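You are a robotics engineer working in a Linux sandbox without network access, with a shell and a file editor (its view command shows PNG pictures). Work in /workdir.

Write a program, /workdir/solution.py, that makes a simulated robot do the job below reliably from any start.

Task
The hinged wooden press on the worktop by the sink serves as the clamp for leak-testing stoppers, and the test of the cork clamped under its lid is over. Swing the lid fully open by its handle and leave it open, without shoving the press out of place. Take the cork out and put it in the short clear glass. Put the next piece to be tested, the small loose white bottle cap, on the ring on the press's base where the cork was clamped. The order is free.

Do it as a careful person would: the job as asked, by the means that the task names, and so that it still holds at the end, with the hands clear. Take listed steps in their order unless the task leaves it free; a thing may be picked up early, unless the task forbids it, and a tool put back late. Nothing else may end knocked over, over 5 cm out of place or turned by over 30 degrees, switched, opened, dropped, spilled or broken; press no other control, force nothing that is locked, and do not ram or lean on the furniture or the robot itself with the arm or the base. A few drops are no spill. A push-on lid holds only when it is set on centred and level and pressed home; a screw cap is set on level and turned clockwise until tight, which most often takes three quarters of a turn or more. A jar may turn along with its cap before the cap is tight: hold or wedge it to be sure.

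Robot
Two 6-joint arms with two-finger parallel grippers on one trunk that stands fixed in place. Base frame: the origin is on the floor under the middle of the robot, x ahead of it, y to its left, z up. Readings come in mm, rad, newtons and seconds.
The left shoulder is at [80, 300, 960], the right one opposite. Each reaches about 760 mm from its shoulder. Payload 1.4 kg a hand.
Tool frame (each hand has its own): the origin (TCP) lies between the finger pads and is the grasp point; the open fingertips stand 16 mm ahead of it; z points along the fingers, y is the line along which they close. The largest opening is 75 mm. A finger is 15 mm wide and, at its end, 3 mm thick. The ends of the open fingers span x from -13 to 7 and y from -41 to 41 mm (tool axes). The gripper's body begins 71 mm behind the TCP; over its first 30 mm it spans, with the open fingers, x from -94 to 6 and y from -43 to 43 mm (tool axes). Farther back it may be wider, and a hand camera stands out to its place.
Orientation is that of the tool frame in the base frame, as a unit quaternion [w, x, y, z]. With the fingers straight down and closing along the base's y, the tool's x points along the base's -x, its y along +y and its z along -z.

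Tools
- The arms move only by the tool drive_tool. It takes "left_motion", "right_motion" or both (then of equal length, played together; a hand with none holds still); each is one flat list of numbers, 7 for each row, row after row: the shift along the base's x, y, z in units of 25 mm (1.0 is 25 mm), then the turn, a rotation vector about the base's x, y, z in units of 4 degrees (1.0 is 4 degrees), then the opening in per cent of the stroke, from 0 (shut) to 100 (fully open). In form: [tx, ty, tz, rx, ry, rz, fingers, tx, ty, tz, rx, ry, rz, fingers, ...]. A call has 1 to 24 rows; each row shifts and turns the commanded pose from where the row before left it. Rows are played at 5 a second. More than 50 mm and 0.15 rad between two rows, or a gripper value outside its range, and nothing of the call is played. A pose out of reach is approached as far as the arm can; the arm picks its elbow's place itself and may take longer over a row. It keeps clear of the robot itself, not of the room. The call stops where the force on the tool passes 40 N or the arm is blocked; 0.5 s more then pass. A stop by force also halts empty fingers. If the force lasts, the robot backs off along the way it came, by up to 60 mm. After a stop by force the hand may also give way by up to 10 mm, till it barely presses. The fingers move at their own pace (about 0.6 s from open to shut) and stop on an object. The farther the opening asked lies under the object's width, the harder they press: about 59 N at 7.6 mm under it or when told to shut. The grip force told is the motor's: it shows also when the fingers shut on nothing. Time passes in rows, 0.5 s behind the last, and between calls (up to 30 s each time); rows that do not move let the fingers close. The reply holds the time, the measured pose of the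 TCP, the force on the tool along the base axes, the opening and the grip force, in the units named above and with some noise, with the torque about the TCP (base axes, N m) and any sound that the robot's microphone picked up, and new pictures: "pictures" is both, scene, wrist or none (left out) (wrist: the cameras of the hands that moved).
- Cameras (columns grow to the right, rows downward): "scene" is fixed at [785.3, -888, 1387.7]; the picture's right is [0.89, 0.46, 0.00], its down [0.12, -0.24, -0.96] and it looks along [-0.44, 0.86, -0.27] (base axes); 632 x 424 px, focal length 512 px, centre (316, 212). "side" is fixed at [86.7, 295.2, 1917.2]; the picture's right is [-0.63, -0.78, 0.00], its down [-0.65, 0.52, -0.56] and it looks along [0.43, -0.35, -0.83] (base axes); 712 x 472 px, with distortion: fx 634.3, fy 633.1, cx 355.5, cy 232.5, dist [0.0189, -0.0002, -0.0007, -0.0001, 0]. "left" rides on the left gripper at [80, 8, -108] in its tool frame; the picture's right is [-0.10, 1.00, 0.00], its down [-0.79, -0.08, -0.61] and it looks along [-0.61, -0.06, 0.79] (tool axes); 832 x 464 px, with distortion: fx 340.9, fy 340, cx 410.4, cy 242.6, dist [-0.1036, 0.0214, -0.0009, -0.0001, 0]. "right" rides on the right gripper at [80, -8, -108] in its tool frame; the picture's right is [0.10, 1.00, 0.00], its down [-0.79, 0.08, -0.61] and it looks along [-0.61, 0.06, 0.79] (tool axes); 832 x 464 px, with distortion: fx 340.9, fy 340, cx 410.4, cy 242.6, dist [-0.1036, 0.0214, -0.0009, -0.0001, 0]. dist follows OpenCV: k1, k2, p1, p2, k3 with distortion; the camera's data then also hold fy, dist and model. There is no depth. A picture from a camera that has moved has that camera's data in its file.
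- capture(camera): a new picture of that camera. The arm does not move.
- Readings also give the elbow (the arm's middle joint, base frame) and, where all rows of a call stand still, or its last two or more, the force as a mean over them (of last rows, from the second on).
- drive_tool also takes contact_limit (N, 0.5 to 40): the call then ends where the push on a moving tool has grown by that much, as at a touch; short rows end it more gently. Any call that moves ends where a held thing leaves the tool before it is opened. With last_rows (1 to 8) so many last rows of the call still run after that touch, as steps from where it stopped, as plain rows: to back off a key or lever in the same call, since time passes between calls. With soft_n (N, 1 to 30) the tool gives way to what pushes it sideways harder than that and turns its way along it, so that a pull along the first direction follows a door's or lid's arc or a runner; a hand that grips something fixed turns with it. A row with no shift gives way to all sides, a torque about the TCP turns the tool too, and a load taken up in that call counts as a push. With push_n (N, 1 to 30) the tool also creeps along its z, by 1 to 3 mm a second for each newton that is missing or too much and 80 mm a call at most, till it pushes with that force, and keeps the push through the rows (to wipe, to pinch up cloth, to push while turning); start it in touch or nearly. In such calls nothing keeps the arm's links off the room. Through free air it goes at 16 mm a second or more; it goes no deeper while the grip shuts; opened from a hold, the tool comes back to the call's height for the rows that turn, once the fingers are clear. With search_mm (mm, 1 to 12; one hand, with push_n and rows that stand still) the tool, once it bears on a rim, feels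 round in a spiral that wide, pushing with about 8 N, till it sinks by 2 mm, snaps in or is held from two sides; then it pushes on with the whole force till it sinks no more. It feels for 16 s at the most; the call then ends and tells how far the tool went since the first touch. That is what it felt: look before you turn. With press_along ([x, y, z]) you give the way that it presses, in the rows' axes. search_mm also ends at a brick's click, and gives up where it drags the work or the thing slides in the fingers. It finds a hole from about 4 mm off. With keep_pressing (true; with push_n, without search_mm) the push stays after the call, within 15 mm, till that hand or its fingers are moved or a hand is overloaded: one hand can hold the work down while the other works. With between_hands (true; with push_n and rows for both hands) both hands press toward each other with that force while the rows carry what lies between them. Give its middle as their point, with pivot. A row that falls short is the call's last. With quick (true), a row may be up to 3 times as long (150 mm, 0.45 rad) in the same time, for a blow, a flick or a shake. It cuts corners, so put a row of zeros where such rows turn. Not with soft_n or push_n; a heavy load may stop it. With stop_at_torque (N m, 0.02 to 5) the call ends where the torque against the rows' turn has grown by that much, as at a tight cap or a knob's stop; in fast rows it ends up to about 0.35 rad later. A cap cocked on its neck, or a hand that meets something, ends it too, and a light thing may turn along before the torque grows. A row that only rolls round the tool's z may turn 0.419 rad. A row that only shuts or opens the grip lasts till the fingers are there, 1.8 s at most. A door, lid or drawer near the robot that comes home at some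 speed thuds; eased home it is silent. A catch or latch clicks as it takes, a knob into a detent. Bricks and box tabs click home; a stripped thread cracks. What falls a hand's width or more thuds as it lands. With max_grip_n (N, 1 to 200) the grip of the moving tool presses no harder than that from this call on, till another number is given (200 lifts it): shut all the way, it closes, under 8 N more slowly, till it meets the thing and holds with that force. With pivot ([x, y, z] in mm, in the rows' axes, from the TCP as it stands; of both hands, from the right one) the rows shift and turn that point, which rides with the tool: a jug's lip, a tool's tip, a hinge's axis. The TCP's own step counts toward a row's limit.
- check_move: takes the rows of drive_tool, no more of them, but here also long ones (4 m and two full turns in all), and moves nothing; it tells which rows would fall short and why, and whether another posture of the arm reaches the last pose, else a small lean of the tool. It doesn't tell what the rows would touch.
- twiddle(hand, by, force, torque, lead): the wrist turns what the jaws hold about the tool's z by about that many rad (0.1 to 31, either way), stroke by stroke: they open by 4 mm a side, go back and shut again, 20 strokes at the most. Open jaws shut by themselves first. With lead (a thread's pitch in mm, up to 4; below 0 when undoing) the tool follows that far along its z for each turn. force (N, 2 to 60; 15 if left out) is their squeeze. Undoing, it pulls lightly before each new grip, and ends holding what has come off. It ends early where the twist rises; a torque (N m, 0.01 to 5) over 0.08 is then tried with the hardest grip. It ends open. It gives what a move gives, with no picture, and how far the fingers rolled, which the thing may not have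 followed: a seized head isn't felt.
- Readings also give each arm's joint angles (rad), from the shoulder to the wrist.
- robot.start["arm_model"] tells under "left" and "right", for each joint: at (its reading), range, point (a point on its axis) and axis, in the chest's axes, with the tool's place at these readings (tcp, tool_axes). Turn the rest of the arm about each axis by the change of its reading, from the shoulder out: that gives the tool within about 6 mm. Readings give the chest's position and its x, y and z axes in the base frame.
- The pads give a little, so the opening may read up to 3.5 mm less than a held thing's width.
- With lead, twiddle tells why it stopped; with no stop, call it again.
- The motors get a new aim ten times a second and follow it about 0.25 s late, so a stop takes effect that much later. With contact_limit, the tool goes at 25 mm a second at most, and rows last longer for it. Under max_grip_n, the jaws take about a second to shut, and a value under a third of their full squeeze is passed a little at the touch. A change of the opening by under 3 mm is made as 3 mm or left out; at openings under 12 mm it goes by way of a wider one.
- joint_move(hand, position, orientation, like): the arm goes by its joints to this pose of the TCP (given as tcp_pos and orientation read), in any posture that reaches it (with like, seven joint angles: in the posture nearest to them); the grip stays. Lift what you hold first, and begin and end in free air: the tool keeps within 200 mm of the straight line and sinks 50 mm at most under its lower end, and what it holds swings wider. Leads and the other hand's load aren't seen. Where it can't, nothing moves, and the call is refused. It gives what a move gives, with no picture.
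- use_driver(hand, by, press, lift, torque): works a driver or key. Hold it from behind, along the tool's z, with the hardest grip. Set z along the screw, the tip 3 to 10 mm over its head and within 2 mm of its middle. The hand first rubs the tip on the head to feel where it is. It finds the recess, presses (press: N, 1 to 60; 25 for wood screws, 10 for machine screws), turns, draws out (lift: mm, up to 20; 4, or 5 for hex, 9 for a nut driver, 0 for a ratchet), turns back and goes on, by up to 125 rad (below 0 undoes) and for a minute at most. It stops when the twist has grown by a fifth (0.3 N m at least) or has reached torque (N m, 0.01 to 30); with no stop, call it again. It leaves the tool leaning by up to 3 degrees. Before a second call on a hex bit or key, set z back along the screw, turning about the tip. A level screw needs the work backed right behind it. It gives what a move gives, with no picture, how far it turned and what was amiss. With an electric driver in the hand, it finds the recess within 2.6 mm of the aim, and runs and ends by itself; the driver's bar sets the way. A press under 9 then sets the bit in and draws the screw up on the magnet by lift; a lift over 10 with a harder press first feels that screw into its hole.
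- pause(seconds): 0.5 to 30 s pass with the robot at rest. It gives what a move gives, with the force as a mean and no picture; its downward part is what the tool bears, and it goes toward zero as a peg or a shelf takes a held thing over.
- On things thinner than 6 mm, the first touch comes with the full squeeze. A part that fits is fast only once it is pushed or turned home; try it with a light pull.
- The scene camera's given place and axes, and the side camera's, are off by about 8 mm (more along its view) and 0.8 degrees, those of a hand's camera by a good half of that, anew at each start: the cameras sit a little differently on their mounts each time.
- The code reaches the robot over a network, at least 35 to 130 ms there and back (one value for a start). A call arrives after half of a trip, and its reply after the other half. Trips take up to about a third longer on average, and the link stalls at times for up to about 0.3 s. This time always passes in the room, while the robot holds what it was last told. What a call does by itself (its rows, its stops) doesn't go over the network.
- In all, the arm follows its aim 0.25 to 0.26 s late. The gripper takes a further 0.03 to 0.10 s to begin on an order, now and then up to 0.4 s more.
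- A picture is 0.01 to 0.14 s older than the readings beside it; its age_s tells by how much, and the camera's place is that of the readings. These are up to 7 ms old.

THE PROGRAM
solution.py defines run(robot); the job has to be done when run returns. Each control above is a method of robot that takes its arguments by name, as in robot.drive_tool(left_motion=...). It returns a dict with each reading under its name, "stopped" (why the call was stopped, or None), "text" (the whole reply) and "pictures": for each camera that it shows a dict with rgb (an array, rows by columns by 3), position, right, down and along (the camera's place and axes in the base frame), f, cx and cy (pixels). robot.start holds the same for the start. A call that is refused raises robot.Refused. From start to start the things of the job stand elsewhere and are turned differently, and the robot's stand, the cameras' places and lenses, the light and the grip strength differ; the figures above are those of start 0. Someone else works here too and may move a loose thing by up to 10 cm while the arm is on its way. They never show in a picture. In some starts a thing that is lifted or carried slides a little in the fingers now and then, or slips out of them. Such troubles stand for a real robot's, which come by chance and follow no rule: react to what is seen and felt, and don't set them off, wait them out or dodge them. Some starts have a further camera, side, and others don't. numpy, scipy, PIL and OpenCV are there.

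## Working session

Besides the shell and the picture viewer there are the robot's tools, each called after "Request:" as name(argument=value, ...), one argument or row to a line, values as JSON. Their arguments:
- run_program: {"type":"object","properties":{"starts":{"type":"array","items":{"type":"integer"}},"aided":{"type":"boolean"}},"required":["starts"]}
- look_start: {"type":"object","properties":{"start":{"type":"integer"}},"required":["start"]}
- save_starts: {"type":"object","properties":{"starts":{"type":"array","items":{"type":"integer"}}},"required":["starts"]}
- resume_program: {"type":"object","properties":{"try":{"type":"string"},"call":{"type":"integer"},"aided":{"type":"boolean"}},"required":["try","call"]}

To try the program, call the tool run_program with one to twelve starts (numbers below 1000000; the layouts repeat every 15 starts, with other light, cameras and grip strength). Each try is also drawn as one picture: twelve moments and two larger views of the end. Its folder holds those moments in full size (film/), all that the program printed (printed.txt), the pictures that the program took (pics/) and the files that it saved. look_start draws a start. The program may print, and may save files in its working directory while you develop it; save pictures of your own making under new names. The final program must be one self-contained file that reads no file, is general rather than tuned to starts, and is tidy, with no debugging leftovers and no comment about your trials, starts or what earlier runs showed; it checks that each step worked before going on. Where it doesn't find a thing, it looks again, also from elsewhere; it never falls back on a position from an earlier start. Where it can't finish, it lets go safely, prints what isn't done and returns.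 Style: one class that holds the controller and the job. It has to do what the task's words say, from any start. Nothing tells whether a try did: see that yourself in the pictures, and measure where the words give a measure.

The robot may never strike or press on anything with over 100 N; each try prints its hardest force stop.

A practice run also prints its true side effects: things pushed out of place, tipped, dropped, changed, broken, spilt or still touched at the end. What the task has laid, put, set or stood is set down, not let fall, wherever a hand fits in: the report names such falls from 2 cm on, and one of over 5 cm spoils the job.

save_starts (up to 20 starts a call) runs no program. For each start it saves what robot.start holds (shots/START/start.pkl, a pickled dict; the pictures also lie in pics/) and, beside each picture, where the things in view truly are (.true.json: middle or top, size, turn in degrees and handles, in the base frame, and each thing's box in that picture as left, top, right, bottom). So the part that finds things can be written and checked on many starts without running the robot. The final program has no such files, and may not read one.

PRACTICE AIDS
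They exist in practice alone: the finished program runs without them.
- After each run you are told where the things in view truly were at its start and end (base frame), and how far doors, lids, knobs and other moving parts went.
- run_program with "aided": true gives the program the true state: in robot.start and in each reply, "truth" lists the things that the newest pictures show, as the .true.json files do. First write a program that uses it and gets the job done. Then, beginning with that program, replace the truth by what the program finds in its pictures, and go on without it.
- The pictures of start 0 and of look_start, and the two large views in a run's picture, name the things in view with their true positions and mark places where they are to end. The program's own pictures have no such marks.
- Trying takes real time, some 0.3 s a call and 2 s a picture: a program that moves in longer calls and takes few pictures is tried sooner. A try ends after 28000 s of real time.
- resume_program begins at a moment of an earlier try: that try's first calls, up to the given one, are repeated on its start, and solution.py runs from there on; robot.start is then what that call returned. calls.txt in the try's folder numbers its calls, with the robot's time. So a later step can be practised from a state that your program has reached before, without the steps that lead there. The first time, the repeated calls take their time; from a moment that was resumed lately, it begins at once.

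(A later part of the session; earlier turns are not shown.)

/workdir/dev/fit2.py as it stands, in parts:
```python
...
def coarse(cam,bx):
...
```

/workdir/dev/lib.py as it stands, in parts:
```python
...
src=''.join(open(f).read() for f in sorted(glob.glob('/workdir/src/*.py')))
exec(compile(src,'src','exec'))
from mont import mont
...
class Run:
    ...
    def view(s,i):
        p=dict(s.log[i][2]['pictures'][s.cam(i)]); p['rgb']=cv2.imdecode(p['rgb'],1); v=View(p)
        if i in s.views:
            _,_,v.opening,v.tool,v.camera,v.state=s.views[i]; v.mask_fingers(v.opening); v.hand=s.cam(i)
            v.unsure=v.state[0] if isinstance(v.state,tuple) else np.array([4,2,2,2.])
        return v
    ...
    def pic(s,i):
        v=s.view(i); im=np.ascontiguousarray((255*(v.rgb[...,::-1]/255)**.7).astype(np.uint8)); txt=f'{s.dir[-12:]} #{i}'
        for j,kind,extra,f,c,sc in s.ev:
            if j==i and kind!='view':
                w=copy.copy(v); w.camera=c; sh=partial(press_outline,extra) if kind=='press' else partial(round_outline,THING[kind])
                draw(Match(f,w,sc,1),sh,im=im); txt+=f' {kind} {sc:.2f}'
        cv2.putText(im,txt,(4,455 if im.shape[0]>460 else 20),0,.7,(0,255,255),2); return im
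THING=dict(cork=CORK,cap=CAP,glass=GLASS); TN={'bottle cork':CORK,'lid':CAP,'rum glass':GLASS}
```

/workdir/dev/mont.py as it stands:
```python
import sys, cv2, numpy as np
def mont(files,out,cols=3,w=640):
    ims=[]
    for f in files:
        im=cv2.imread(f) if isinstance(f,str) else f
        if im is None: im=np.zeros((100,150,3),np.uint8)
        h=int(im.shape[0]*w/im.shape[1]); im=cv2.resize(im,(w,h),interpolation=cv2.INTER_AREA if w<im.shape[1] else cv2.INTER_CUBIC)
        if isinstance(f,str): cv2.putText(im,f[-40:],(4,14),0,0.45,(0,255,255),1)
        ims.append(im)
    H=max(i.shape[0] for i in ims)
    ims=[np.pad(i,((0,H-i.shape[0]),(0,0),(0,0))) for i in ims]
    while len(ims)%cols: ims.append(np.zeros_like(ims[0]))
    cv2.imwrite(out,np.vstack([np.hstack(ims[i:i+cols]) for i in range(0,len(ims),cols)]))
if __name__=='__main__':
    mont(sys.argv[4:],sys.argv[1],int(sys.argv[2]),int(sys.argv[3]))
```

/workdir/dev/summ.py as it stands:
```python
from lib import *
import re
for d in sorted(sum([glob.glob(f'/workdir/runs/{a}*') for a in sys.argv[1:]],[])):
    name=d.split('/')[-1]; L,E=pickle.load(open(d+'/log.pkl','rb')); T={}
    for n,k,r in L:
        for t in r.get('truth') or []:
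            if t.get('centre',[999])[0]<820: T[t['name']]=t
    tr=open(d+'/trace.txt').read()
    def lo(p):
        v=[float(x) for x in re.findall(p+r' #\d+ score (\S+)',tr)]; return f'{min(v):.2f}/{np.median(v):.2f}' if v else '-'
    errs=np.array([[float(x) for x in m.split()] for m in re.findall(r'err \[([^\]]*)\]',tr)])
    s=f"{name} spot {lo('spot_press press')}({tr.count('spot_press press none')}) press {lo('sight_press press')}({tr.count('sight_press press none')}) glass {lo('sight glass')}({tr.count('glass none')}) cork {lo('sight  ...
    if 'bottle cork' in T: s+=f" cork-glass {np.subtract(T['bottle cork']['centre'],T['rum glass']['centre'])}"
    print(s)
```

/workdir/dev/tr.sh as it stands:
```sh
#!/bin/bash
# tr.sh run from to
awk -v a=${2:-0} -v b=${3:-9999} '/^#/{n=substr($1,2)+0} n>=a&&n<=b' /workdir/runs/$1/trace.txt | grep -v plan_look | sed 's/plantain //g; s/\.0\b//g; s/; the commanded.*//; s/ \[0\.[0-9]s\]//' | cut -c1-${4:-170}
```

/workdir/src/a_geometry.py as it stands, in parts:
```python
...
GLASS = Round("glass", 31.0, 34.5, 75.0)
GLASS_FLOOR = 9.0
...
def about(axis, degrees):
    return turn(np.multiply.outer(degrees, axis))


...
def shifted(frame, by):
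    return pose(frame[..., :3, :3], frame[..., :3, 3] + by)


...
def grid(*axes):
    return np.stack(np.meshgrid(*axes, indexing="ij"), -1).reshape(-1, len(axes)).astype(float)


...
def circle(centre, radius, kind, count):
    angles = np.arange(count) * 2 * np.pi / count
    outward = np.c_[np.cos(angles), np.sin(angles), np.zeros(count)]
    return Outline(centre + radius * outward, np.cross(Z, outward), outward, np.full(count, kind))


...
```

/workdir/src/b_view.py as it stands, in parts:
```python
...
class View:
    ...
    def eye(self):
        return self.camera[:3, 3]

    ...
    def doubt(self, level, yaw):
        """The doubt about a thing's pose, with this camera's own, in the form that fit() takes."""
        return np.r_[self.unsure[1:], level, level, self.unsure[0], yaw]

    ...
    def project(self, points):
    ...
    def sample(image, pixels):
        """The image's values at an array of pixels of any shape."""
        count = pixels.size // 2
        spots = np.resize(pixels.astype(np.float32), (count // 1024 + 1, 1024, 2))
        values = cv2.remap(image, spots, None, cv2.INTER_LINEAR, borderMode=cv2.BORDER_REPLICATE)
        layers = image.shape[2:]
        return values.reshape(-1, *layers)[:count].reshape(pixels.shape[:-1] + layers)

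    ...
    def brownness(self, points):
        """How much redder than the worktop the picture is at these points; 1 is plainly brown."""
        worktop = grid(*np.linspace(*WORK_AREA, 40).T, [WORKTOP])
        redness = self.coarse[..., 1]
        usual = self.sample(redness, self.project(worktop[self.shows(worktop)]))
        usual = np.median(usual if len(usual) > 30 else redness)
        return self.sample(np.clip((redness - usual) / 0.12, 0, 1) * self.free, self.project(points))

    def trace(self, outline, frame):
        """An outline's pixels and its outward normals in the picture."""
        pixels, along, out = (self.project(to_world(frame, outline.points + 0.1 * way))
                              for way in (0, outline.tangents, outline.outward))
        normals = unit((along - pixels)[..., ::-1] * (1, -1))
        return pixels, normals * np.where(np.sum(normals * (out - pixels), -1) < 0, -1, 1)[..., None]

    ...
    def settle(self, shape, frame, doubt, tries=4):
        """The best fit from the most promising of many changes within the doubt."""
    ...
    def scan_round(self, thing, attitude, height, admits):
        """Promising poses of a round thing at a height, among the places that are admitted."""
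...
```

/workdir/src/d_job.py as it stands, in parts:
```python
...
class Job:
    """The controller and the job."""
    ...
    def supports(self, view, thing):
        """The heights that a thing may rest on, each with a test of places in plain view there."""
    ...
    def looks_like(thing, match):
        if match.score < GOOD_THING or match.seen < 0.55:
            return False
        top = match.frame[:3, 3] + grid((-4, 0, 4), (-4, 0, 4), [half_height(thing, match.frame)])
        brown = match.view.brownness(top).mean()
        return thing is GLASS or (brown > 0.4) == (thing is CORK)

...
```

Request:
run_program(
  starts=[40,45,46,47,48,49,50,51],
  aided=true,
)

```text
start 40: the program ran to its end; ended at 209 s after 111 calls; force stops 0; side effects: none; picture: runs/017_start40/film.png
truly, at the start (base frame, mm): plantain press lid middle [591.0, 6.0, 994.0], turned to 14.5 degrees (shut 0.0, open 112.0); bottle cork middle [597.0, 10.0, 963.0], turned -90.0 degrees; rum glass middle [524.0, 213.0, 958.0], turned -177.0 degrees; lid middle [520.0, -250.0, 928.0], turned -90.0 degrees; ring on the plantain press top [597.0, 10.0, 948.0], turned 120.0 degrees; cutlery cupboard left drawer middle [519.0, 230.0, 765.0], slid to 0.0 (shut 0.0, open 420.0); plantain press middle [562.0, -11.0, 948.0], turned -60.0 degrees
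truly, at the end (base frame, mm): plantain press lid middle [720.0, 81.0, 1050.0], turned to 112.0 degrees (shut 0.0, open 112.0); bottle cork middle [597.0, 198.0, 944.0], turned 91.0 degrees; rum glass middle [584.0, 200.0, 958.0], turned -175.0 degrees; lid middle [600.0, 12.0, 956.0], turned -66.0 degrees; ring on the plantain press top [597.0, 10.0, 948.0], turned 120.0 degrees; plantain press middle [562.0, -10.0, 948.0], turned -60.0 degrees; cutlery cupboard left drawer middle [519.0, 230.0, 765.0], slid to 0.0 (shut 0.0, open 420.0)
truly, parts that move: plantain press lid turns from 0 (shut) to 112 (open) degrees: 14.5 at the start, 14.5 to 112 on the way, 112 at the end; cutlery cupboard left drawer slides from 0 (shut) to 420 (open) mm: 0 at the start, 0 to 0 on the way, 0 at the end; cutlery cupboard right drawer slides from 0 (shut) to 420 (open) mm: 0 at the start, 0 to 0 on the way, 0 at the end; spray bottle trigger turns from 0 (shut) to 20 (open) degrees: -0 at the start, -0 to -0 on the way, -0 at the end
DROP cork [548.0, 136.9, 1042.1]
Setback: the cork slipped out of the fingers
Setback: the glass stands elsewhere
DROP cap [533.2, -147.7, 1007.6]
Setback: the cap slipped out of the fingers
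Done.
mount [79. 93.] time 208.6 calls 112

start 45: the program ran to its end; ended at 213 s after 117 calls; force stops 0; side effects: none; picture: runs/017_start45/film.png
truly, at the start (base frame, mm): plantain press lid middle [591.0, 6.0, 994.0], turned to 14.5 degrees (shut 0.0, open 112.0); bottle cork middle [597.0, 10.0, 963.0], turned -90.0 degrees; rum glass middle [385.0, 236.0, 958.0], turned -137.0 degrees; lid middle [520.0, -250.0, 928.0], turned -90.0 degrees; ring on the plantain press top [597.0, 10.0, 948.0], turned 120.0 degrees; cutlery cupboard left drawer middle [519.0, 230.0, 765.0], slid to 0.0 (shut 0.0, open 420.0); plantain press middle [562.0, -11.0, 948.0], turned -60.0 degrees
truly, at the end (base frame, mm): plantain press lid middle [720.0, 81.0, 1050.0], turned to 112.0 degrees (shut 0.0, open 112.0); rum glass middle [385.0, 236.0, 958.0], turned -137.0 degrees; lid middle [597.0, 10.0, 956.0], turned -67.0 degrees; ring on the plantain press top [597.0, 10.0, 948.0], turned 120.0 degrees; plantain press middle [562.0, -10.0, 948.0], turned -60.0 degrees; cutlery cupboard left drawer middle [519.0, 230.0, 765.0], slid to 0.0 (shut 0.0, open 420.0); cutlery cupboard right drawer middle [519.0, -214.0, 765.0], slid to 0.0 (shut 0.0, open 420.0)
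truly, parts that move: plantain press lid turns from 0 (shut) to 112 (open) degrees: 14.5 at the start, 14.5 to 112 on the way, 112 at the end; cutlery cupboard left drawer slides from 0 (shut) to 420 (open) mm: 0 at the start, 0 to 0 on the way, 0 at the end; cutlery cupboard right drawer slides from 0 (shut) to 420 (open) mm: 0 at the start, 0 to 0 on the way, 0 at the end; spray bottle trigger turns from 0 (shut) to 20 (open) degrees: -0 at the start, -0 to -0 on the way, -0 at the end
Setback: the cork stands elsewhere
DROP cork [440.8, 159.0, 1029.1]
Setback: the cork slipped out of the fingers
DROP cap [544.9, -130.3, 993.3]
Setback: the cap slipped out of the fingers
Done.
mount [86. 91.] time 212.6 calls 118

start 46: the program ran to its end; ended at 208 s after 111 calls; force stops 0; side effects: none; picture: runs/017_start46/film.png
truly, at the start (base frame, mm): plantain press lid middle [591.0, 6.0, 994.0], turned to 14.5 degrees (shut 0.0, open 112.0); bottle cork middle [597.0, 10.0, 963.0], turned -90.0 degrees; rum glass middle [495.0, 265.0, 958.0], turned -39.0 degrees; lid middle [520.0, -250.0, 928.0], turned -90.0 degrees; ring on the plantain press top [597.0, 10.0, 948.0], turned 120.0 degrees; cutlery cupboard left drawer middle [519.0, 230.0, 765.0], slid to 0.0 (shut 0.0, open 420.0); plantain press middle [562.0, -11.0, 948.0], turned -60.0 degrees
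truly, at the end (base frame, mm): plantain press lid middle [720.0, 81.0, 1050.0], turned to 112.0 degrees (shut 0.0, open 112.0); rum glass middle [495.0, 265.0, 958.0], turned -39.0 degrees; lid middle [595.0, 12.0, 956.0], turned -67.0 degrees; ring on the plantain press top [597.0, 10.0, 948.0], turned 120.0 degrees; plantain press middle [562.0, -10.0, 948.0], turned -60.0 degrees; cutlery cupboard right drawer middle [519.0, -214.0, 765.0], slid to 0.0 (shut 0.0, open 420.0); cutlery cupboard left drawer middle [519.0, 230.0, 765.0], slid to 0.0 (shut 0.0, open 420.0)
truly, parts that move: plantain press lid turns from 0 (shut) to 112 (open) degrees: 14.5 at the start, 14.5 to 112 on the way, 112 at the end; cutlery cupboard left drawer slides from 0 (shut) to 420 (open) mm: 0 at the start, 0 to 0 on the way, 0 at the end; cutlery cupboard right drawer slides from 0 (shut) to 420 (open) mm: 0 at the start, 0 to 0 on the way, 0 at the end; spray bottle trigger turns from 0 (shut) to 20 (open) degrees: -0 at the start, -0 to -0 on the way, -0 at the end
DROP cork [543.0, 108.8, 1056.6]
Setback: the cork slipped out of the fingers
DROP cap [551.0, -97.4, 1016.6]
Setback: the cap slipped out of the fingers
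Setback: no hand can take the cap
Done.
mount [88. 90.] time 208.3 calls 112

start 47: the program ran to its end; ended at 185 s after 96 calls; force stops 0; side effects: none; picture: runs/017_start47/film.png
truly, at the start (base frame, mm): plantain press lid middle [591.0, 6.0, 994.0], turned to 14.5 degrees (shut 0.0, open 112.0); bottle cork middle [597.0, 10.0, 963.0], turned -90.0 degrees; rum glass middle [531.0, 257.0, 958.0], turned -16.0 degrees; lid middle [520.0, -250.0, 928.0], turned -90.0 degrees; ring on the plantain press top [597.0, 10.0, 948.0], turned 120.0 degrees; cutlery cupboard left drawer middle [519.0, 230.0, 765.0], slid to 0.0 (shut 0.0, open 420.0); plantain press middle [562.0, -11.0, 948.0], turned -60.0 degrees
truly, at the end (base frame, mm): plantain press lid middle [720.0, 81.0, 1050.0], turned to 112.0 degrees (shut 0.0, open 112.0); rum glass middle [531.0, 257.0, 958.0], turned -17.0 degrees; lid middle [597.0, 11.0, 956.0], turned -54.0 degrees; ring on the plantain press top [597.0, 10.0, 948.0], turned 120.0 degrees; plantain press middle [562.0, -10.0, 948.0], turned -60.0 degrees; cutlery cupboard left drawer middle [519.0, 230.0, 765.0], slid to 0.0 (shut 0.0, open 420.0); cutlery cupboard right drawer middle [519.0, -214.0, 765.0], slid to 0.0 (shut 0.0, open 420.0)
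truly, parts that move: plantain press lid turns from 0 (shut) to 112 (open) degrees: 14.5 at the start, 14.5 to 112 on the way, 112 at the end; cutlery cupboard left drawer slides from 0 (shut) to 420 (open) mm: 0 at the start, 0 to 0 on the way, 0 at the end; cutlery cupboard right drawer slides from 0 (shut) to 420 (open) mm: 0 at the start, 0 to 0 on the way, 0 at the end; spray bottle trigger turns from 0 (shut) to 20 (open) degrees: -0 at the start, -0 to -0 on the way, -0 at the end
Setback: the press is not where it was
DROP cork [534.0, 254.1, 1046.4]
Setback: the cork slipped out of the fingers
DROP cap [561.0, -24.2, 992.5]
Setback: the cap slipped out of the fingers
Done.
mount [75. 94.] time 184.8 calls 97

start 48: the program ran to its end; ended at 177 s after 93 calls; force stops 0; side effects: none; picture: runs/017_start48/film.png
truly, at the start (base frame, mm): plantain press lid middle [591.0, 6.0, 994.0], turned to 14.5 degrees (shut 0.0, open 112.0); bottle cork middle [597.0, 10.0, 963.0], turned -90.0 degrees; rum glass middle [379.0, 270.0, 958.0], turned -54.0 degrees; lid middle [520.0, -250.0, 928.0], turned -90.0 degrees; ring on the plantain press top [597.0, 10.0, 948.0], turned 120.0 degrees; cutlery cupboard left drawer middle [519.0, 230.0, 765.0], slid to 0.0 (shut 0.0, open 420.0); plantain press middle [562.0, -11.0, 948.0], turned -60.0 degrees
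truly, at the end (base frame, mm): plantain press lid middle [720.0, 81.0, 1050.0], turned to 112.0 degrees (shut 0.0, open 112.0); rum glass middle [379.0, 270.0, 958.0], turned -54.0 degrees; lid middle [598.0, 13.0, 956.0], turned -117.0 degrees; ring on the plantain press top [597.0, 10.0, 948.0], turned 120.0 degrees; plantain press middle [562.0, -10.0, 948.0], turned -60.0 degrees; cutlery cupboard left drawer middle [519.0, 230.0, 765.0], slid to 0.0 (shut 0.0, open 420.0); cutlery cupboard right drawer middle [519.0, -214.0, 765.0], slid to 0.0 (shut 0.0, open 420.0)
truly, parts that move: plantain press lid turns from 0 (shut) to 112 (open) degrees: 14.5 at the start, 14.5 to 112 on the way, 112 at the end; cutlery cupboard left drawer slides from 0 (shut) to 420 (open) mm: 0 at the start, 0 to 0 on the way, 0 at the end; cutlery cupboard right drawer slides from 0 (shut) to 420 (open) mm: 0 at the start, 0 to 0 on the way, 0 at the end; spray bottle trigger turns from 0 (shut) to 20 (open) degrees: -0 at the start, -0 to -0 on the way, -0 at the end
Setback: the cork stands elsewhere
Setback: the cork stands elsewhere
DROP cork [376.7, 268.0, 1046.3]
Setback: the cork slipped out of the fingers
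DROP cap [557.7, -73.9, 1011.0]
Setback: the cap slipped out of the fingers
Done.
mount [89. 87.] time 176.6 calls 94

start 49: the program ran to its end; ended at 202 s after 114 calls; force stops 0; side effects: none; picture: runs/017_start49/film.png
truly, at the start (base frame, mm): plantain press lid middle [591.0, 6.0, 994.0], turned to 14.5 degrees (shut 0.0, open 112.0); bottle cork middle [597.0, 10.0, 963.0], turned -90.0 degrees; rum glass middle [427.0, 268.0, 958.0], turned -54.0 degrees; lid middle [520.0, -250.0, 928.0], turned -90.0 degrees; ring on the plantain press top [597.0, 10.0, 948.0], turned 120.0 degrees; cutlery cupboard left drawer middle [519.0, 230.0, 765.0], slid to 0.0 (shut 0.0, open 420.0); plantain press middle [562.0, -11.0, 948.0], turned -60.0 degrees
truly, at the end (base frame, mm): plantain press lid middle [720.0, 81.0, 1050.0], turned to 112.0 degrees (shut 0.0, open 112.0); rum glass middle [427.0, 268.0, 958.0], turned -54.0 degrees; lid middle [597.0, 10.0, 956.0], turned -55.0 degrees; ring on the plantain press top [597.0, 10.0, 948.0], turned 120.0 degrees; plantain press middle [562.0, -11.0, 948.0], turned -60.0 degrees; cutlery cupboard right drawer middle [519.0, -214.0, 765.0], slid to 0.0 (shut 0.0, open 420.0); cutlery cupboard left drawer middle [519.0, 230.0, 765.0], slid to 0.0 (shut 0.0, open 420.0)
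truly, parts that move: plantain press lid turns from 0 (shut) to 112 (open) degrees: 14.5 at the start, 14.5 to 112 on the way, 112 at the end; cutlery cupboard left drawer slides from 0 (shut) to 420 (open) mm: 0 at the start, 0 to 0 on the way, 0 at the end; cutlery cupboard right drawer slides from 0 (shut) to 420 (open) mm: 0 at the start, 0 to 0 on the way, 0 at the end; spray bottle trigger turns from 0 (shut) to 20 (open) degrees: -0 at the start, -0 to -0 on the way, -0 at the end
DROP cork [492.7, 186.5, 1028.3]
Setback: the cork slipped out of the fingers
DROP cap [556.2, -23.6, 1012.6]
Setback: the cap slipped out of the fingers
Done.
mount [91. 93.] time 201.8 calls 115

start 50: the program ran to its end; ended at 346 s after 156 calls; force stops 0; side effects: none; picture: runs/017_start50/film.png
truly, at the start (base frame, mm): plantain press lid middle [591.0, 6.0, 994.0], turned to 14.5 degrees (shut 0.0, open 112.0); bottle cork middle [597.0, 10.0, 963.0], turned -90.0 degrees; rum glass middle [491.0, 206.0, 958.0], turned -81.0 degrees; lid middle [520.0, -250.0, 928.0], turned -90.0 degrees; ring on the plantain press top [597.0, 10.0, 948.0], turned 120.0 degrees; cutlery cupboard left drawer middle [519.0, 230.0, 765.0], slid to 0.0 (shut 0.0, open 420.0); plantain press middle [562.0, -11.0, 948.0], turned -60.0 degrees
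truly, at the end (base frame, mm): plantain press lid middle [720.0, 81.0, 1050.0], turned to 112.0 degrees (shut 0.0, open 112.0); bottle cork middle [501.0, 206.0, 940.0], turned 85.0 degrees; rum glass middle [492.0, 206.0, 958.0], turned -81.0 degrees; lid middle [595.0, 10.0, 956.0], turned -101.0 degrees; ring on the plantain press top [597.0, 10.0, 948.0], turned 120.0 degrees; plantain press middle [562.0, -10.0, 948.0], turned -60.0 degrees; cutlery cupboard left drawer middle [519.0, 230.0, 765.0], slid to 0.0 (shut 0.0, open 420.0); cutlery cupboard right drawer middle [519.0, -214.0, 765.0], slid to 0.0 (shut 0.0, open 420.0)
truly, parts that move: plantain press lid turns from 0 (shut) to 112 (open) degrees: 14.5 at the start, 14.5 to 112 on the way, 112 at the end; cutlery cupboard left drawer slides from 0 (shut) to 420 (open) mm: 0 at the start, 0 to 0 on the way, 0 at the end; cutlery cupboard right drawer slides from 0 (shut) to 420 (open) mm: 0 at the start, 0 to 0 on the way, 0 at the end; spray bottle trigger turns from 0 (shut) to 20 (open) degrees: -0 at the start, -0 to -0 on the way, -0 at the end
DROP cork [534.0, 137.4, 1037.4]
Setback: the cork slipped out of the fingers
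DROP cap [526.8, -155.6, 1007.7]
Setback: the cap slipped out of the fingers
Setback: no hand can take the cap
Setback: no hand can take the cap
Setback: the cap stands elsewhere
Done.
mount [87. 93.] time 345.8 calls 157

start 51: the program ran to its end; ended at 244 s after 123 calls; force stops 0; side effects: none; picture: runs/017_start51/film.png
truly, at the start (base frame, mm): plantain press lid middle [591.0, 6.0, 994.0], turned to 14.5 degrees (shut 0.0, open 112.0); bottle cork middle [597.0, 10.0, 963.0], turned -90.0 degrees; rum glass middle [423.0, 195.0, 958.0], turned 72.0 degrees; lid middle [520.0, -250.0, 928.0], turned -90.0 degrees; ring on the plantain press top [597.0, 10.0, 948.0], turned 120.0 degrees; cutlery cupboard left drawer middle [519.0, 230.0, 765.0], slid to 0.0 (shut 0.0, open 420.0); plantain press middle [562.0, -11.0, 948.0], turned -60.0 degrees
truly, at the end (base frame, mm): plantain press lid middle [720.0, 81.0, 1050.0], turned to 112.0 degrees (shut 0.0, open 112.0); rum glass middle [423.0, 195.0, 958.0], turned 71.0 degrees; lid middle [597.0, 10.0, 956.0], turned 142.0 degrees; ring on the plantain press top [597.0, 10.0, 948.0], turned 120.0 degrees; plantain press middle [562.0, -11.0, 948.0], turned -60.0 degrees; cutlery cupboard left drawer middle [519.0, 230.0, 765.0], slid to 0.0 (shut 0.0, open 420.0); cutlery cupboard right drawer middle [519.0, -214.0, 765.0], slid to 0.0 (shut 0.0, open 420.0)
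truly, parts that move: plantain press lid turns from 0 (shut) to 112 (open) degrees: 14.5 at the start, 14.5 to 112 on the way, 112 at the end; cutlery cupboard left drawer slides from 0 (shut) to 420 (open) mm: 0 at the start, 0 to 0 on the way, 0 at the end; cutlery cupboard right drawer slides from 0 (shut) to 420 (open) mm: 0 at the start, 0 to 0 on the way, 0 at the end; spray bottle trigger turns from 0 (shut) to 20 (open) degrees: -0 at the start, -0 to -0 on the way, -0 at the end
Setback: the cork stands elsewhere
Setback: the cork stands elsewhere
DROP cork [485.5, 52.9, 1027.2]
Setback: the cork slipped out of the fingers
DROP cap [552.4, -73.4, 1008.0]
Setback: the cap slipped out of the fingers
Done.
mount [87. 91.] time 243.5 calls 124
```

```bash
cd /workdir/dev; python3 summ.py 017 | sed 's/spot.*press/press/' | cut -c1-200; f(){ grep -v "sight_press press #\|plan_look\| rows " | sed 's/plantain //g; s/\.0\b//g; s/ \[[0-9.]*s\]//; s/seen 1.00//' | cut -c1-150; }
echo == 47; grep -B12 -A8 "sight_press press none" ../runs/017_start47/trace.txt | head -34 | sed 's/F \[[^]]*\]//' | cut -c1-140
echo == 48; ./tr.sh 017_start48 20 40 | f | grep -v plan_
echo == 46; grep "cap\b" ../runs/017_start46/trace.txt | f | sed -n '6,12p'
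echo == 50; grep "scan\|sight cap\|'lid'" ../runs/017_start50/trace.txt | f | sed -n '8,36p'
```

```text
017_start40 press 0.67/0.75(0) glass 0.61/0.74(0) cork 0.88/0.90(0) cap 0.73/0.81(2) hold 0.84/0.93 errz -16.9,4.6 cork-glass [ 13.  -2. -14.]
017_start45 press 0.61/0.74(0) glass 0.74/0.79(0) cork 0.82/0.90(0) cap 0.73/0.80(2) hold 0.76/0.86 errz -16.5,8.8 cork-glass [-11.   3. -14.]
017_start46 press 0.66/0.74(0) glass 0.73/0.79(0) cork 0.72/0.81(0) cap 0.75/0.81(2) hold 0.63/0.89 errz -9.9,4.7 cork-glass [ -4.   0. -14.]
017_start47 press 0.55/0.70(1) glass 0.78/0.80(4) cork 0.79/0.86(0) cap 0.72/0.81(2) hold 0.93/0.97 errz -14.3,5.6 cork-glass [  1. -10. -14.]
017_start48 press 0.58/0.76(0) glass 0.88/0.89(0) cork 0.91/0.92(0) cap 0.71/0.80(2) hold 0.90/0.92 errz -14.5,2.4 cork-glass [ -3.  11. -18.]
017_start49 press 0.65/0.73(0) glass 0.73/0.79(0) cork 0.82/0.90(0) cap 0.81/0.83(2) hold 0.83/0.96 errz -12.5,3.2 cork-glass [ -8.   1. -14.]
017_start50 press 0.60/0.71(4) glass 0.56/0.61(8) cork 0.79/0.89(0) cap 0.72/0.80(3) hold 0.81/0.89 errz -12.1,6.3 cork-glass [  9.   0. -18.]
017_start51 press 0.57/0.70(0) glass 0.75/0.82(4) cork 0.77/0.91(0) cap 0.69/0.78(2) hold 0.76/0.89 errz -8.0,5.9 cork-glass [  7.   0. -18.]
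== 47
    plan_swing left cost 0.93 goal [-68.8   2.4 251.9] lean 104 head 126 [0.5s]
    plan_swing right cost inf goal [-63.4  -3.  236.4] lean 85 head -89 [0.6s]
#9 t21.5 left rows 13 pos [458.5, 137.8, 1030.1]  open 45.9 0.1  
#10 t24.7 left rows 13 pos [440.4, -10.2, 1042.2]  open 45.9 0.0  
#11 capture left 
    sight_press press #11 score 0.63 seen 0.47 at [666.  62. 924.] up 1.0 yaw -149.9 lid 14.5 offs [-0.   0.3 -0.1 -1.3  1.3  1.7] [0.7s]
    plan_swing left cost 0.93 goal [-68.8   2.4 251.9] lean 104 head 126 [0.5s]
#12 t27.2 left rows 2 pos [453.3, -21.2, 1040.2]  open 45.9 0.0   err [ 0.1  0.3 -1.7]
#13 capture left 
    sight_press press #13 score 0.62 seen 0.46 at [665.   66.1 921.9] up 1.0 yaw -149.9 lid 14.5 offs [ 0.2  0.5 -0.2 -1.5  1.3  1.9] [0.6s]
#14 t29.5 left rows 4 pos [479.3, -40.6, 1028.9]  open 45.9 0.0   err [-0.5  0.6 -2.6]
#15 capture left 
    sight_press press none lid 14.5 offs [ 0.2  0.5 -0.2 -1.5  1.3  1.9] [0.6s]
#16 t31.8 left rows 1 pos [478.8, -40.9, 1029.1]  open 69.9 0.1  
#17 t33.6 left rows 6 pos [434.6, -6.1, 1048.6]  open 69.9 0.0   err [ 0.7 -0.5  1.4]
#18 t38.9 left rows 23 pos [316.4, 245.0, 1105.0]  open 75.0 0.0  
#19 capture scene 
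#20 capture side 
    spot_press press #19 score 0.81 seen 1.00 at [664.1  68.3 920.7] up 1.0 yaw -150.2 [2.7s]
    spot_press press #20 score 0.85 seen 1.00 at [677.   60.8 924.9] up 1.0 yaw -150.1 [2.8s]
    plan_swing left cost 1.09 goal [-68.8   2.4 251.9] lean 104 head 126 [0.5s]
== 48
#21 capture left {'press lid': ([720, 81, 1050], 112), 'press': ([562, -10, 948], 0)}
#23 capture left 
    sight glass #23 score 0.88  at [386.2 266.9 956.4] up 1 yaw 176.7
#25 capture left 
    sight cork #25 score 0.93  at [605.8   3.3 962.7] up 1 yaw 0.2
#27 capture left {'bottle cork': ([542, -15, 963], 0)}
    scan 1 cork #27 score 0.91  at [551.1 -20.9 962.8] up 1 yaw 129.8 [0.91, 0.91, 0.9]
    sight cork #27 score 0.91  at [551.1 -20.9 962.8] up 1 yaw 129.8
#30 capture left {'bottle cork': ([517, -27, 963], 0)}
    sight glass #30 score 0.89  at [386.7 267.2 956. ] up 1 yaw 176.7
#32 capture left 
    scan 1 cork #32 score 0.92  at [525.5 -33.5 962. ] up 1 yaw 135.4 [0.92, 0.92, 0.89]
    sight cork #32 score 0.92  at [525.5 -33.5 962. ] up 1 yaw 135.4
#35 capture left 
    sight glass #35 score 0.89  at [387.  267.4 956.1] up 1 yaw 176.7
#37 capture left 
    sight cork #37 score 0.94  at [526.2 -33.7 961.8] up 1 yaw 135.7
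#39 capture left 
    sight cork #39 score 0.94  at [525.9 -33.3 962.2] up 1 yaw 135.8
== 46
    sight cap #74 score 0.79  at [ 518.9 -241.4  926.7] up 1 yaw -172.6
    sight cap #76 score 0.84  at [ 517.7 -240.1  926.1] up 1 yaw -172.6
    sight cap #78 score 0.81  at [ 516.7 -240.1  926.4] up 1 yaw -172.6 err [ 0.8 -0.6 -1.4]
    scan 16 cap #86 score 0.81  at [475.8 258.9 939.3] up 0 yaw -17.2 [0.81, 0.81, 0.68, 0.67]
    scan 16 cap #88 score 0.79  at [ 537.5 -142.   925.6] up 1 yaw -168.1 [0.79, 0.66, 0.62, 0.62]
    sight cap #90 score 0.75  at [ 538.2 -142.4  926.7] up 1 yaw -168.1
    sight cap #92 score 0.79  at [ 537.  -142.7  926.5] up 1 yaw -168.1
== 50
    scan 1 glass none []
    scan 1 glass none []
    scan 1 glass #13 score 0.64  at [496.3 208.7 957.9] up 1 yaw -124.6 [0.64]
    scan 1 glass #15 score 0.58 seen 0.81 at [ 694.8 -176.   957.3] up 1 yaw -179.5 [0.58]
    scan 1 glass #18 score 0.67 seen 0.58 at [615.8 573.6 956.8] up 1 yaw -151.2 [0.67]
    scan 1 glass none []
    scan 1 glass #24 score 0.75 seen 0.81 at [491.5 202.1 958.2] up 1 yaw 139.3 [0.75]
    scan 1 glass none []
    scan 1 glass none []
    scan 16 cork #64 score 0.88  at [503.4 111.6 930.2] up 0 yaw -170.1 [0.88, 0.87, 0.85, 0.84]
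    scan 1 glass #82 score 0.64 seen 0.56 at [706.2 505.2 957.9] up 1 yaw -139.1 [0.64, 0.6]
    scan 1 glass #84 score 0.64  at [491.1 202.  956.1] up 1 yaw 164 [0.64]
    scan 1 glass #86 score 0.57 seen 0.77 at [491.  201.  957.3] up 1 yaw 162.7 [0.57]
    scan 1 glass none []
    scan 16 cap #96 score 0.69  at [540.1 221.  935.6] up 0 yaw -98.1 [0.69, 0.69, 0.67, 0.65]
    scan 16 cap #99 score 0.82  at [ 518.6 -257.2  925.5] up 1 yaw -175.9 [0.82, 0.78, 0.58, 0.55]
    sight cap #101 score 0.74  at [ 520.2 -254.9  926. ] up 1 yaw -175.9
    sight cap #103 score 0.84  at [ 519.6 -255.8  926.9] up 1 yaw -175.9
    sight cap #105 score 0.82  at [ 518.6 -255.9  927.7] up 1 yaw -175.9
    sight cap #108 score 0.82  at [ 517.4 -256.6  928.5] up 1 yaw -175.9 err [ 0.8  0.6 -1.8]
#116 capture right {'lid': ([608, -232, 928], 180)}
    scan 16 cap #116 score 0.76  at [505.6 197.2 936. ] up 0 yaw -20.3 [0.76, 0.73, 0.7, 0.68]
    scan 16 cap #118 score 0.80  at [513.5 226.7 935.3] up 0 yaw -19.9 [0.8, 0.77, 0.68, 0.66]
    scan 16 cap #120 score 0.64  at [502.3 197.3 935.9] up 0 yaw -19.3 [0.64, 0.63, 0.62, 0.55]
    scan 16 cap #122 score 0.62 seen 0.70 at [490.5 183.6 938.2] up 0 yaw 171.8 [0.62, 0.6, 0.58, 0.57]
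    scan 16 cap #124 score 0.70  at [ 581.3 -265.2  935.6] up 0 yaw 90.4 [0.7, 0.69, 0.69, 0.66]
    scan 16 cap #126 score 0.71 seen 0.87 at [ 571.2 -207.3  936.7] up 0 yaw -98.2 [0.71, 0.59, 0.56, 0.55]
    scan 1 cap #128 score 0.82  at [ 614.3 -235.9  925.4] up 1 yaw 171.6 [0.82, 0.81, 0.73, 0.62]
    sight cap #128 score 0.82  at [ 614.3 -235.9  925.4] up 1 yaw 171.6
```

```bash
cd /workdir/dev; python3 - <<'E'
from lib import *
A=Run('017_start47'); B=Run('017_start50')
mont([A.pic(13),A.pic(15),B.pic(5),B.pic(13),B.pic(86),B.pic(124)],'m1.png',2,832)
E
grep "glass\|press none" ../runs/017_start50/trace.txt | grep -v plan_ | sed 's/plantain //g; s/\.0\b//g; s/ \[[0-9.]*s\]//; s/seen 1.00//; s/offs.*//' | cut -c1-110 | sed -n 1,60p | grep -v "^#"
```

```text
    scan 1 glass #5 score 0.57  at [588.1 553.4 957.7] up 1 yaw -146.5 [0.57, 0.57]
    sight glass none
    scan 1 glass #6 score 0.58  at [ 658.7 -229.2  957.7] up 1 yaw -172.6 [0.58]
    sight glass none
    scan 1 glass none []
    scan 1 glass none []
    scan 1 glass #13 score 0.64  at [496.3 208.7 957.9] up 1 yaw -124.6 [0.64]
    scan 1 glass #15 score 0.58 seen 0.81 at [ 694.8 -176.   957.3] up 1 yaw -179.5 [0.58]
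    sight_press press none lid 14.5 
    scan 1 glass #18 score 0.67 seen 0.58 at [615.8 573.6 956.8] up 1 yaw -151.2 [0.67]
    scan 1 glass none []
    scan 1 glass #24 score 0.75 seen 0.81 at [491.5 202.1 958.2] up 1 yaw 139.3 [0.75]
    scan 1 glass none []
    sight glass #42 score 0.62  at [493.1 200.9 956.7] up 1 yaw 139.3
    scan 1 glass none []
    sight glass #62 score 0.60  at [493.7 201.8 955.9] up 1 yaw 139.3
    cork_in_glass False
    scan 1 glass #82 score 0.64 seen 0.56 at [706.2 505.2 957.9] up 1 yaw -139.1 [0.64, 0.6]
    sight glass #82 score 0.61  at [490.9 201.7 955.5] up 1 yaw 139.3
    scan 1 glass #84 score 0.64  at [491.1 202.  956.1] up 1 yaw 164 [0.64]
    sight glass #84 score 0.65  at [491.3 202.  955.8] up 1 yaw 139.3
    scan 1 glass #86 score 0.57 seen 0.77 at [491.  201.  957.3] up 1 yaw 162.7 [0.57]
    sight glass #86 score 0.56 seen 0.75 at [491.3 200.9 957.2] up 1 yaw 139.3
    scan 1 glass none []
    sight glass #94 score 0.62  at [494.5 200.3 956.8] up 1 yaw 139.3
    cork_in_glass True
    sight_press press none lid 112 
    sight_press press none lid 112 
    sight_press press none lid 112 
```

View /workdir/dev/m1.png

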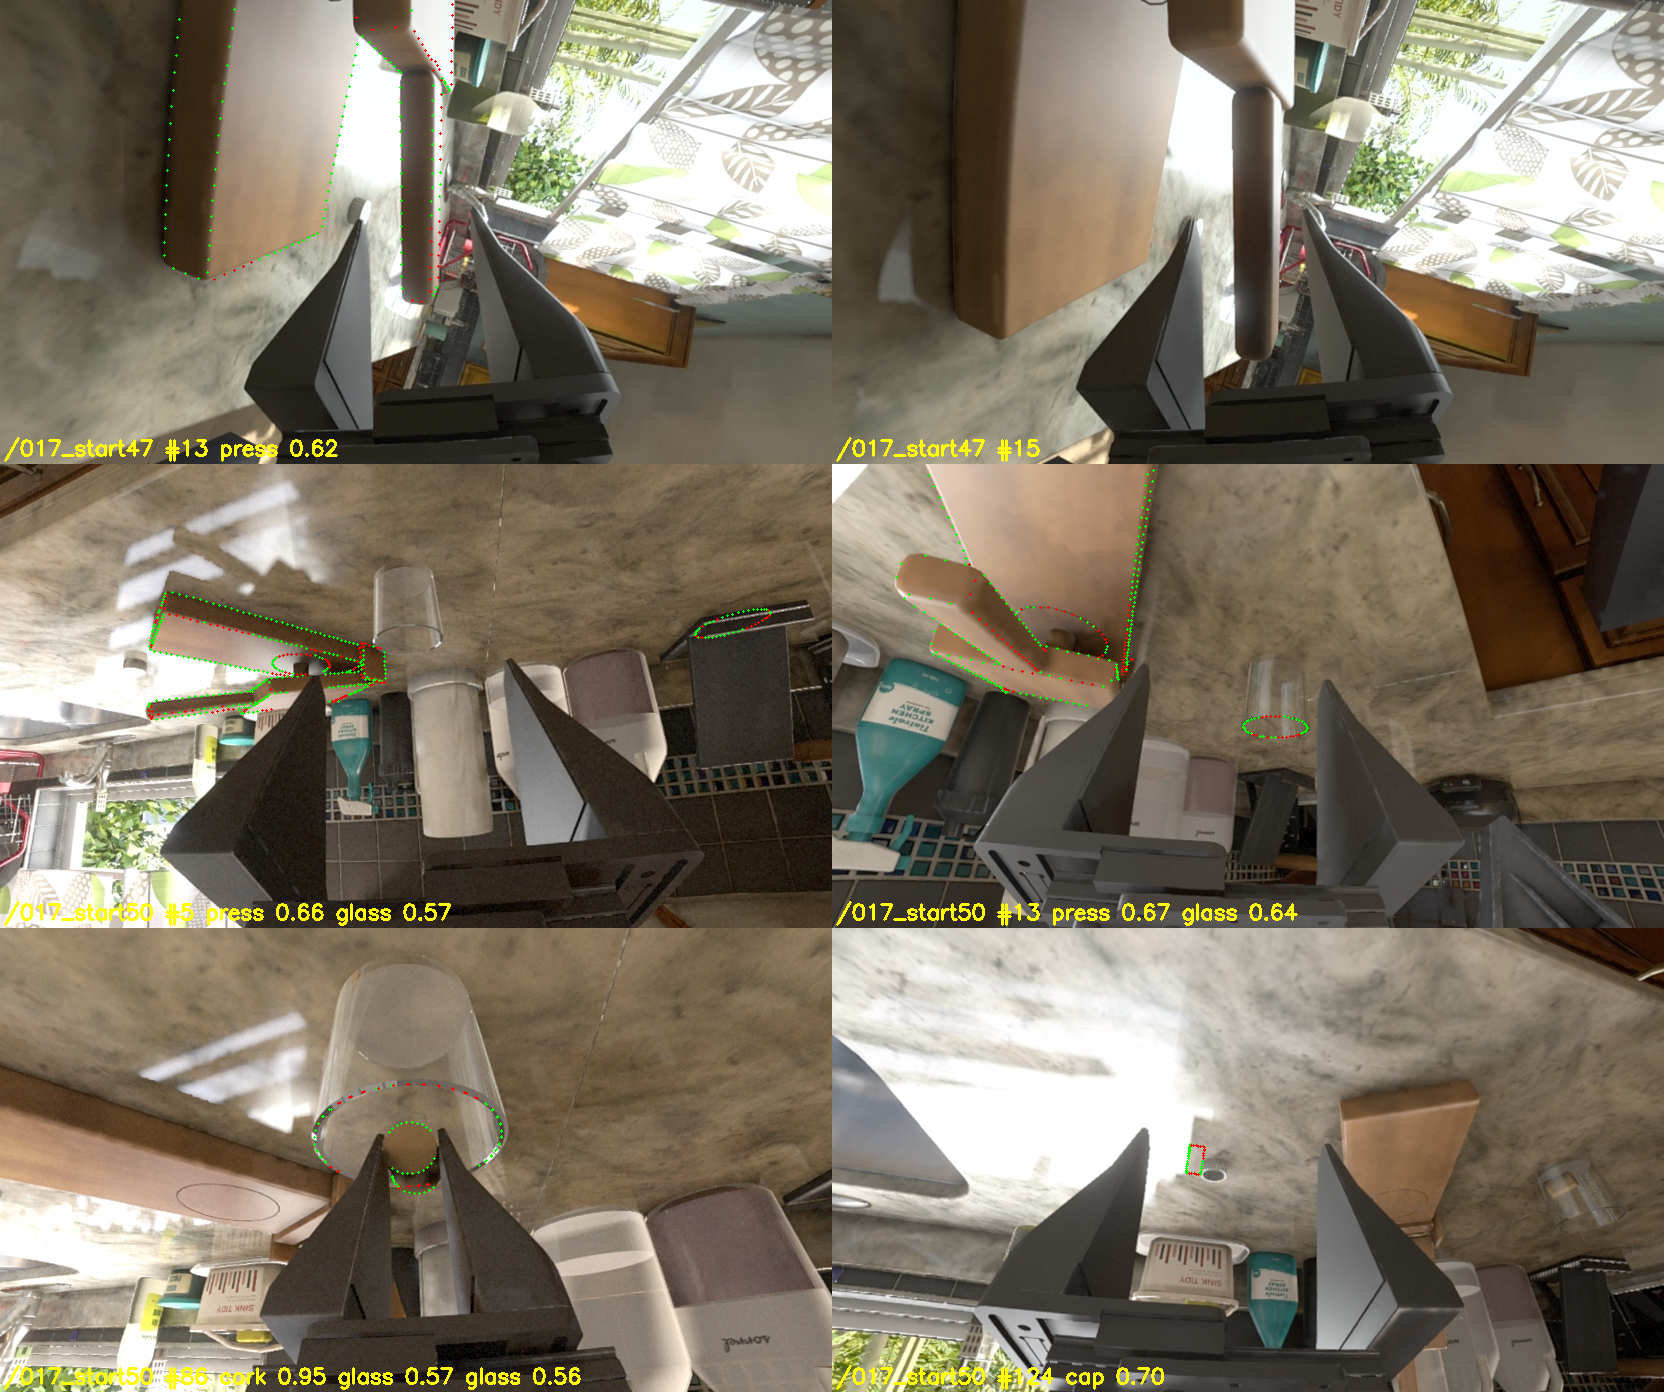

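```bash
cd /workdir/dev; cat > t23.py <<'E'
# scores of tracking fits where the thing is not: the prior is 40 to 100 mm off
from lib import *
from multiprocessing import Pool
def one(name):
    R=Run(name); out=[]; rng=np.random.default_rng(1)
    for i,kind,extra,f,c,sc in R.ev:
        if kind=='view' or i not in R.views or sc<.55: continue
        v=R.view(i)
        if v.state[4] and v.state[4][0]==kind: continue
        if kind=='press' and rng.random()<.6: continue
        for k in range(1 if kind=='press' else 3):
            g=shifted(f,about(Z,rng.uniform(0,360))@X*rng.uniform(40,100))
            if kind=='press': m=v.settle(partial(press_outline,extra),g,v.doubt(6,.3)); ok=m.seen>.25
            else:
                m=v.settle(partial(round_outline,THING[kind]),g,v.doubt(6,8),2); ok=Job.looks_like(THING[kind],m._replace(score=1))
            if np.linalg.norm(m.frame[:3,3]-f[:3,3])>15: out.append((kind,m.score*ok,name,i,sc,m.seen))
        if kind=='press':
            m=v.settle(partial(press_outline,126.5-extra),f,v.doubt(6,.3)); out.append(('wronglid',m.score*(m.seen>.25),name,i,sc,m.seen))
    return out
if __name__=='__main__':
    names=[d.split('/')[-1] for d in sorted(sum([glob.glob(f'/workdir/runs/{a}*') for a in sys.argv[1:]],[]))]
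    cv2.setNumThreads(1)
    with Pool() as p: res=sum(p.map(one,names,1),[])
    for kind in ('press','wronglid','glass','cork','cap'):
        r=[x for x in res if x[0]==kind]; s=np.array([x[1] for x in r]); t=np.array([x[4] for x in r])
        print(kind,len(s),'false 50/90/97/99/100',np.percentile(s,(50,90,97,99,100))*100,'true 0/2/10/50',np.percentile(t,(0,2,10,50))*100,[(x[2][-7:],x[3],round(float(x[5]),2)) for x in sorted(r,key=lambda x:-x[1])[:3]])
E
export OMP_NUM_THREADS=1 OPENBLAS_NUM_THREADS=1; time timeout 570 python3 t23.py 014 016 017
```

```text
press 221 false 50/90/97/99/100 [23.2 38.4 47.1 52.6 56.8] true 0/2/10/50 [55.  63.3 66.8 72.4] [('start46', 72, 0.73), ('start51', 26, 0.77), ('start50', 126, 0.7)]
wronglid 224 false 50/90/97/99/100 [48.  56.4 64.4 69.7 71.9] true 0/2/10/50 [55.  63.3 66.8 72.4] [('start38', 62, 0.71), ('start37', 61, 0.74), ('tart111', 8, 0.42)]
glass 627 false 50/90/97/99/100 [11.7 19.3 29.  35.9 52.2] true 0/2/10/50 [56.1 58.4 66.9 78. ] [('tart111', 46, 0.56), ('start50', 6, 1.0), ('start40', 5, 1.0)]
cork 552 false 50/90/97/99/100 [19.9 45.2 51.9 57.5 64.7] true 0/2/10/50 [58.4 64.7 81.  90. ] [('start49', 35, 1.0), ('tart106', 34, 0.66), ('start51', 65, 1.0)]
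cap 843 false 50/90/97/99/100 [13.5 33.5 42.6 53.7 76.4] true 0/2/10/50 [61.7 68.  71.6 80.9] [('start50', 116, 1.0), ('start50', 116, 1.0), ('start50', 120, 1.0)]
real	2m34.765s
user	4m58.477s
sys	0m4.429s
```

```bash
cd /workdir/dev; cat > t24.py <<'E'
# the glass in logged views, with other line sensitivities: tracked true score, false tracked, best false scan
import sys,glob
SENS=sys.argv.pop(1)
src=open('lib.py').read().replace("exec(compile(src,","exec(compile(src.replace('line / 0.1,','line / '+SENS+','),")
exec(src)
from multiprocessing import Pool
def one(name):
    R=Run(name); out=[]; rng=np.random.default_rng(1); no=int(name.split('start')[1])
    G=[e for e in R.ev if e[1]=='glass' and e[5]>.7]; ends=[G[0][3][:3,3],G[-1][3][:3,3]]; shape=partial(round_outline,GLASS)
    for i,kind,extra,f,c,sc in {e[0]:e for e in R.ev if e[1]=='glass'}.values():
        if min(np.linalg.norm(f[:3,3]-p) for p in ends)>25: continue
        v=R.view(i); out.append(('true',v.settle(shape,f,v.doubt(6,8),2).score,name,i))
        g=shifted(f,about(Z,rng.uniform(0,360))@X*rng.uniform(40,100)); m=v.settle(shape,g,v.doubt(6,8),2)
        if m.seen>.55 and np.linalg.norm(m.frame[:3,3]-f[:3,3])>15: out.append(('track',m.score,name,i))
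    for i in [i for i in R.caps if i in R.views][::3]:
        v=R.view(i); j=Job.__new__(Job); _,j.press,j.lid,_,hold=v.state
        h,adm=j.supports(v,GLASS)[0]
        ms=[v.settle(shape,f,v.doubt(6,8),2) for f in v.scan_round(GLASS,np.eye(3),h+37.5,lambda p:adm(p)&(np.abs(p[:,1])<480))]
        ms=[m for m in ms if min(np.linalg.norm(m.frame[:3,3]-p) for p in ends)>45 and m.seen>.55]
        out.append(('scan',max([m.score for m in ms],default=0),name,i)); out.append(('scan75',max([m.score for m in ms if m.seen>.78],default=0),name,i))
    return out
if __name__=='__main__':
    names=[d.split('/')[-1] for d in sorted(sum([glob.glob(f'/workdir/runs/{a}*') for a in sys.argv[1:]],[]))]
    cv2.setNumThreads(1)
    with Pool() as p: res=sum(p.map(one,names,1),[])
    for kind in ('true','track','scan','scan75'):
        r=[x for x in res if x[0]==kind]; s=np.array([x[1] for x in r])
        print(SENS,kind,len(s),np.percentile(s,(0,2,10,50) if kind=='true' else (50,90,98,100))*100,[(x[2][-7:],x[3]) for x in sorted(r,key=lambda x:x[1]*(1 if kind=='true' else -1))[:3]])
E
export OMP_NUM_THREADS=1 OPENBLAS_NUM_THREADS=1; for s in 0.1 0.07 0.05; do timeout 190 python3 t24.py $s 016 017; done
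```

```text
0.1 true 119 [55.8 60.8 70.  78.9] [('start50', 86), ('start50', 62), ('start44', 5)]
0.1 track 112 [13.2 20.3 25.2 32.6] [('start43', 23), ('start48', 23), ('start40', 41)]
0.1 scan 203 [39.8 52.6 63.1 76.3] [('start37', 50), ('start43', 50), ('start51', 38)]
0.1 scan75 203 [32.4 50.1 53.6 58. ] [('start40', 49), ('start47', 54), ('start49', 48)]
0.07 true 119 [59.5 64.5 72.4 80.7] [('start50', 86), ('start50', 82), ('start40', 62)]
0.07 track 112 [19.9 26.9 32.4 39.5] [('start43', 23), ('start48', 23), ('start40', 62)]
0.07 scan 203 [45.  56.3 64.5 81.4] [('start49', 75), ('start37', 50), ('start43', 50)]
0.07 scan75 203 [38.3 53.4 58.3 62.1] [('start40', 49), ('start38', 24), ('start47', 54)]
0.05 true 119 [60.  67.5 73.6 82.8] [('start50', 86), ('start50', 62), ('start40', 62)]
0.05 track 112 [26.2 34.6 40.4 45.2] [('start40', 62), ('start43', 23), ('start48', 23)]
0.05 scan 203 [49.2 60.7 71.7 79. ] [('start49', 75), ('start37', 50), ('start43', 50)]
0.05 scan75 203 [43.1 57.1 62.5 71.5] [('start50', 94), ('start40', 49), ('start51', 56)]
```

```bash
cd /workdir/dev; cat > t25.py <<'E'
from lib import *
import re
rows=[]
for d in sorted(sum([glob.glob(f'/workdir/runs/{a}*') for a in sys.argv[1:]],[])):
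    name=d.split('/')[-1]; R=Run(name); G=list({e[0]:e for e in R.ev if e[1]=='glass' and e[5]>.55}.values())
    tr=open(d+'/trace.txt').read(); yes=[int(x) for x in re.findall(r'sight glass #(\d+).*\n\s+cork_in_glass True',tr)]
    end=G[-1][3][:3,3]
    for i,kind,extra,f,c,sc in G:
        v=R.view(i)
        if v.state[4] or v.opening<70 or np.linalg.norm(f[:3,3]-v.eye)>340 or (yes and i>yes[0]): continue
        v.camera=c
        floor = grid(*[np.arange(-24, 25, 2)] * 2, [GLASS_FLOOR + 11 - GLASS.height / 2]); floor = floor[np.linalg.norm(floor[:, :2], axis=1) < 24]+f[:3,3]
        old=np.mean(v.brownness(floor)>.5)
        red=v.sample(v.coarse[...,1],v.project(floor)); ring=v.sample(v.coarse[...,1],v.project(f[:3,3]+circle(-Z*37.5,50,0,40).points))
        rows.append((i in yes,old,np.percentile(red,88)-np.median(ring),np.percentile(red,88)-np.percentile(red,15),name,i))
for y in (False,True):
    r=[x for x in rows if x[0]==y]; a=np.array([x[1:4] for x in r]); print(y,len(r)); print(np.percentile(a,(0,5,50,95,100),axis=0).T*100)
    print([(x[4],x[5]) for x in sorted(r,key=lambda x:x[2]*(1 if y else -1))[:3]])
E
python3 t25.py 012 013 014 015 016 017
```

```text
False 103
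[[ 0.   0.   0.   0.   7.8]
 [-4.3 -3.  -1.3  0.8  4. ]
 [ 1.1  1.6  2.4  5.5 14.9]]
[('015_start35', 39), ('014_start100', 23), ('015_start34', 24)]
True 47
[[36.2 39.1 50.6 61.  70.5]
 [ 7.1  8.3 10.5 13.2 14.7]
 [11.3 11.7 13.5 16.  17.4]]
[('012_start17', 56), ('012_start18', 79), ('017_start50', 94)]
```

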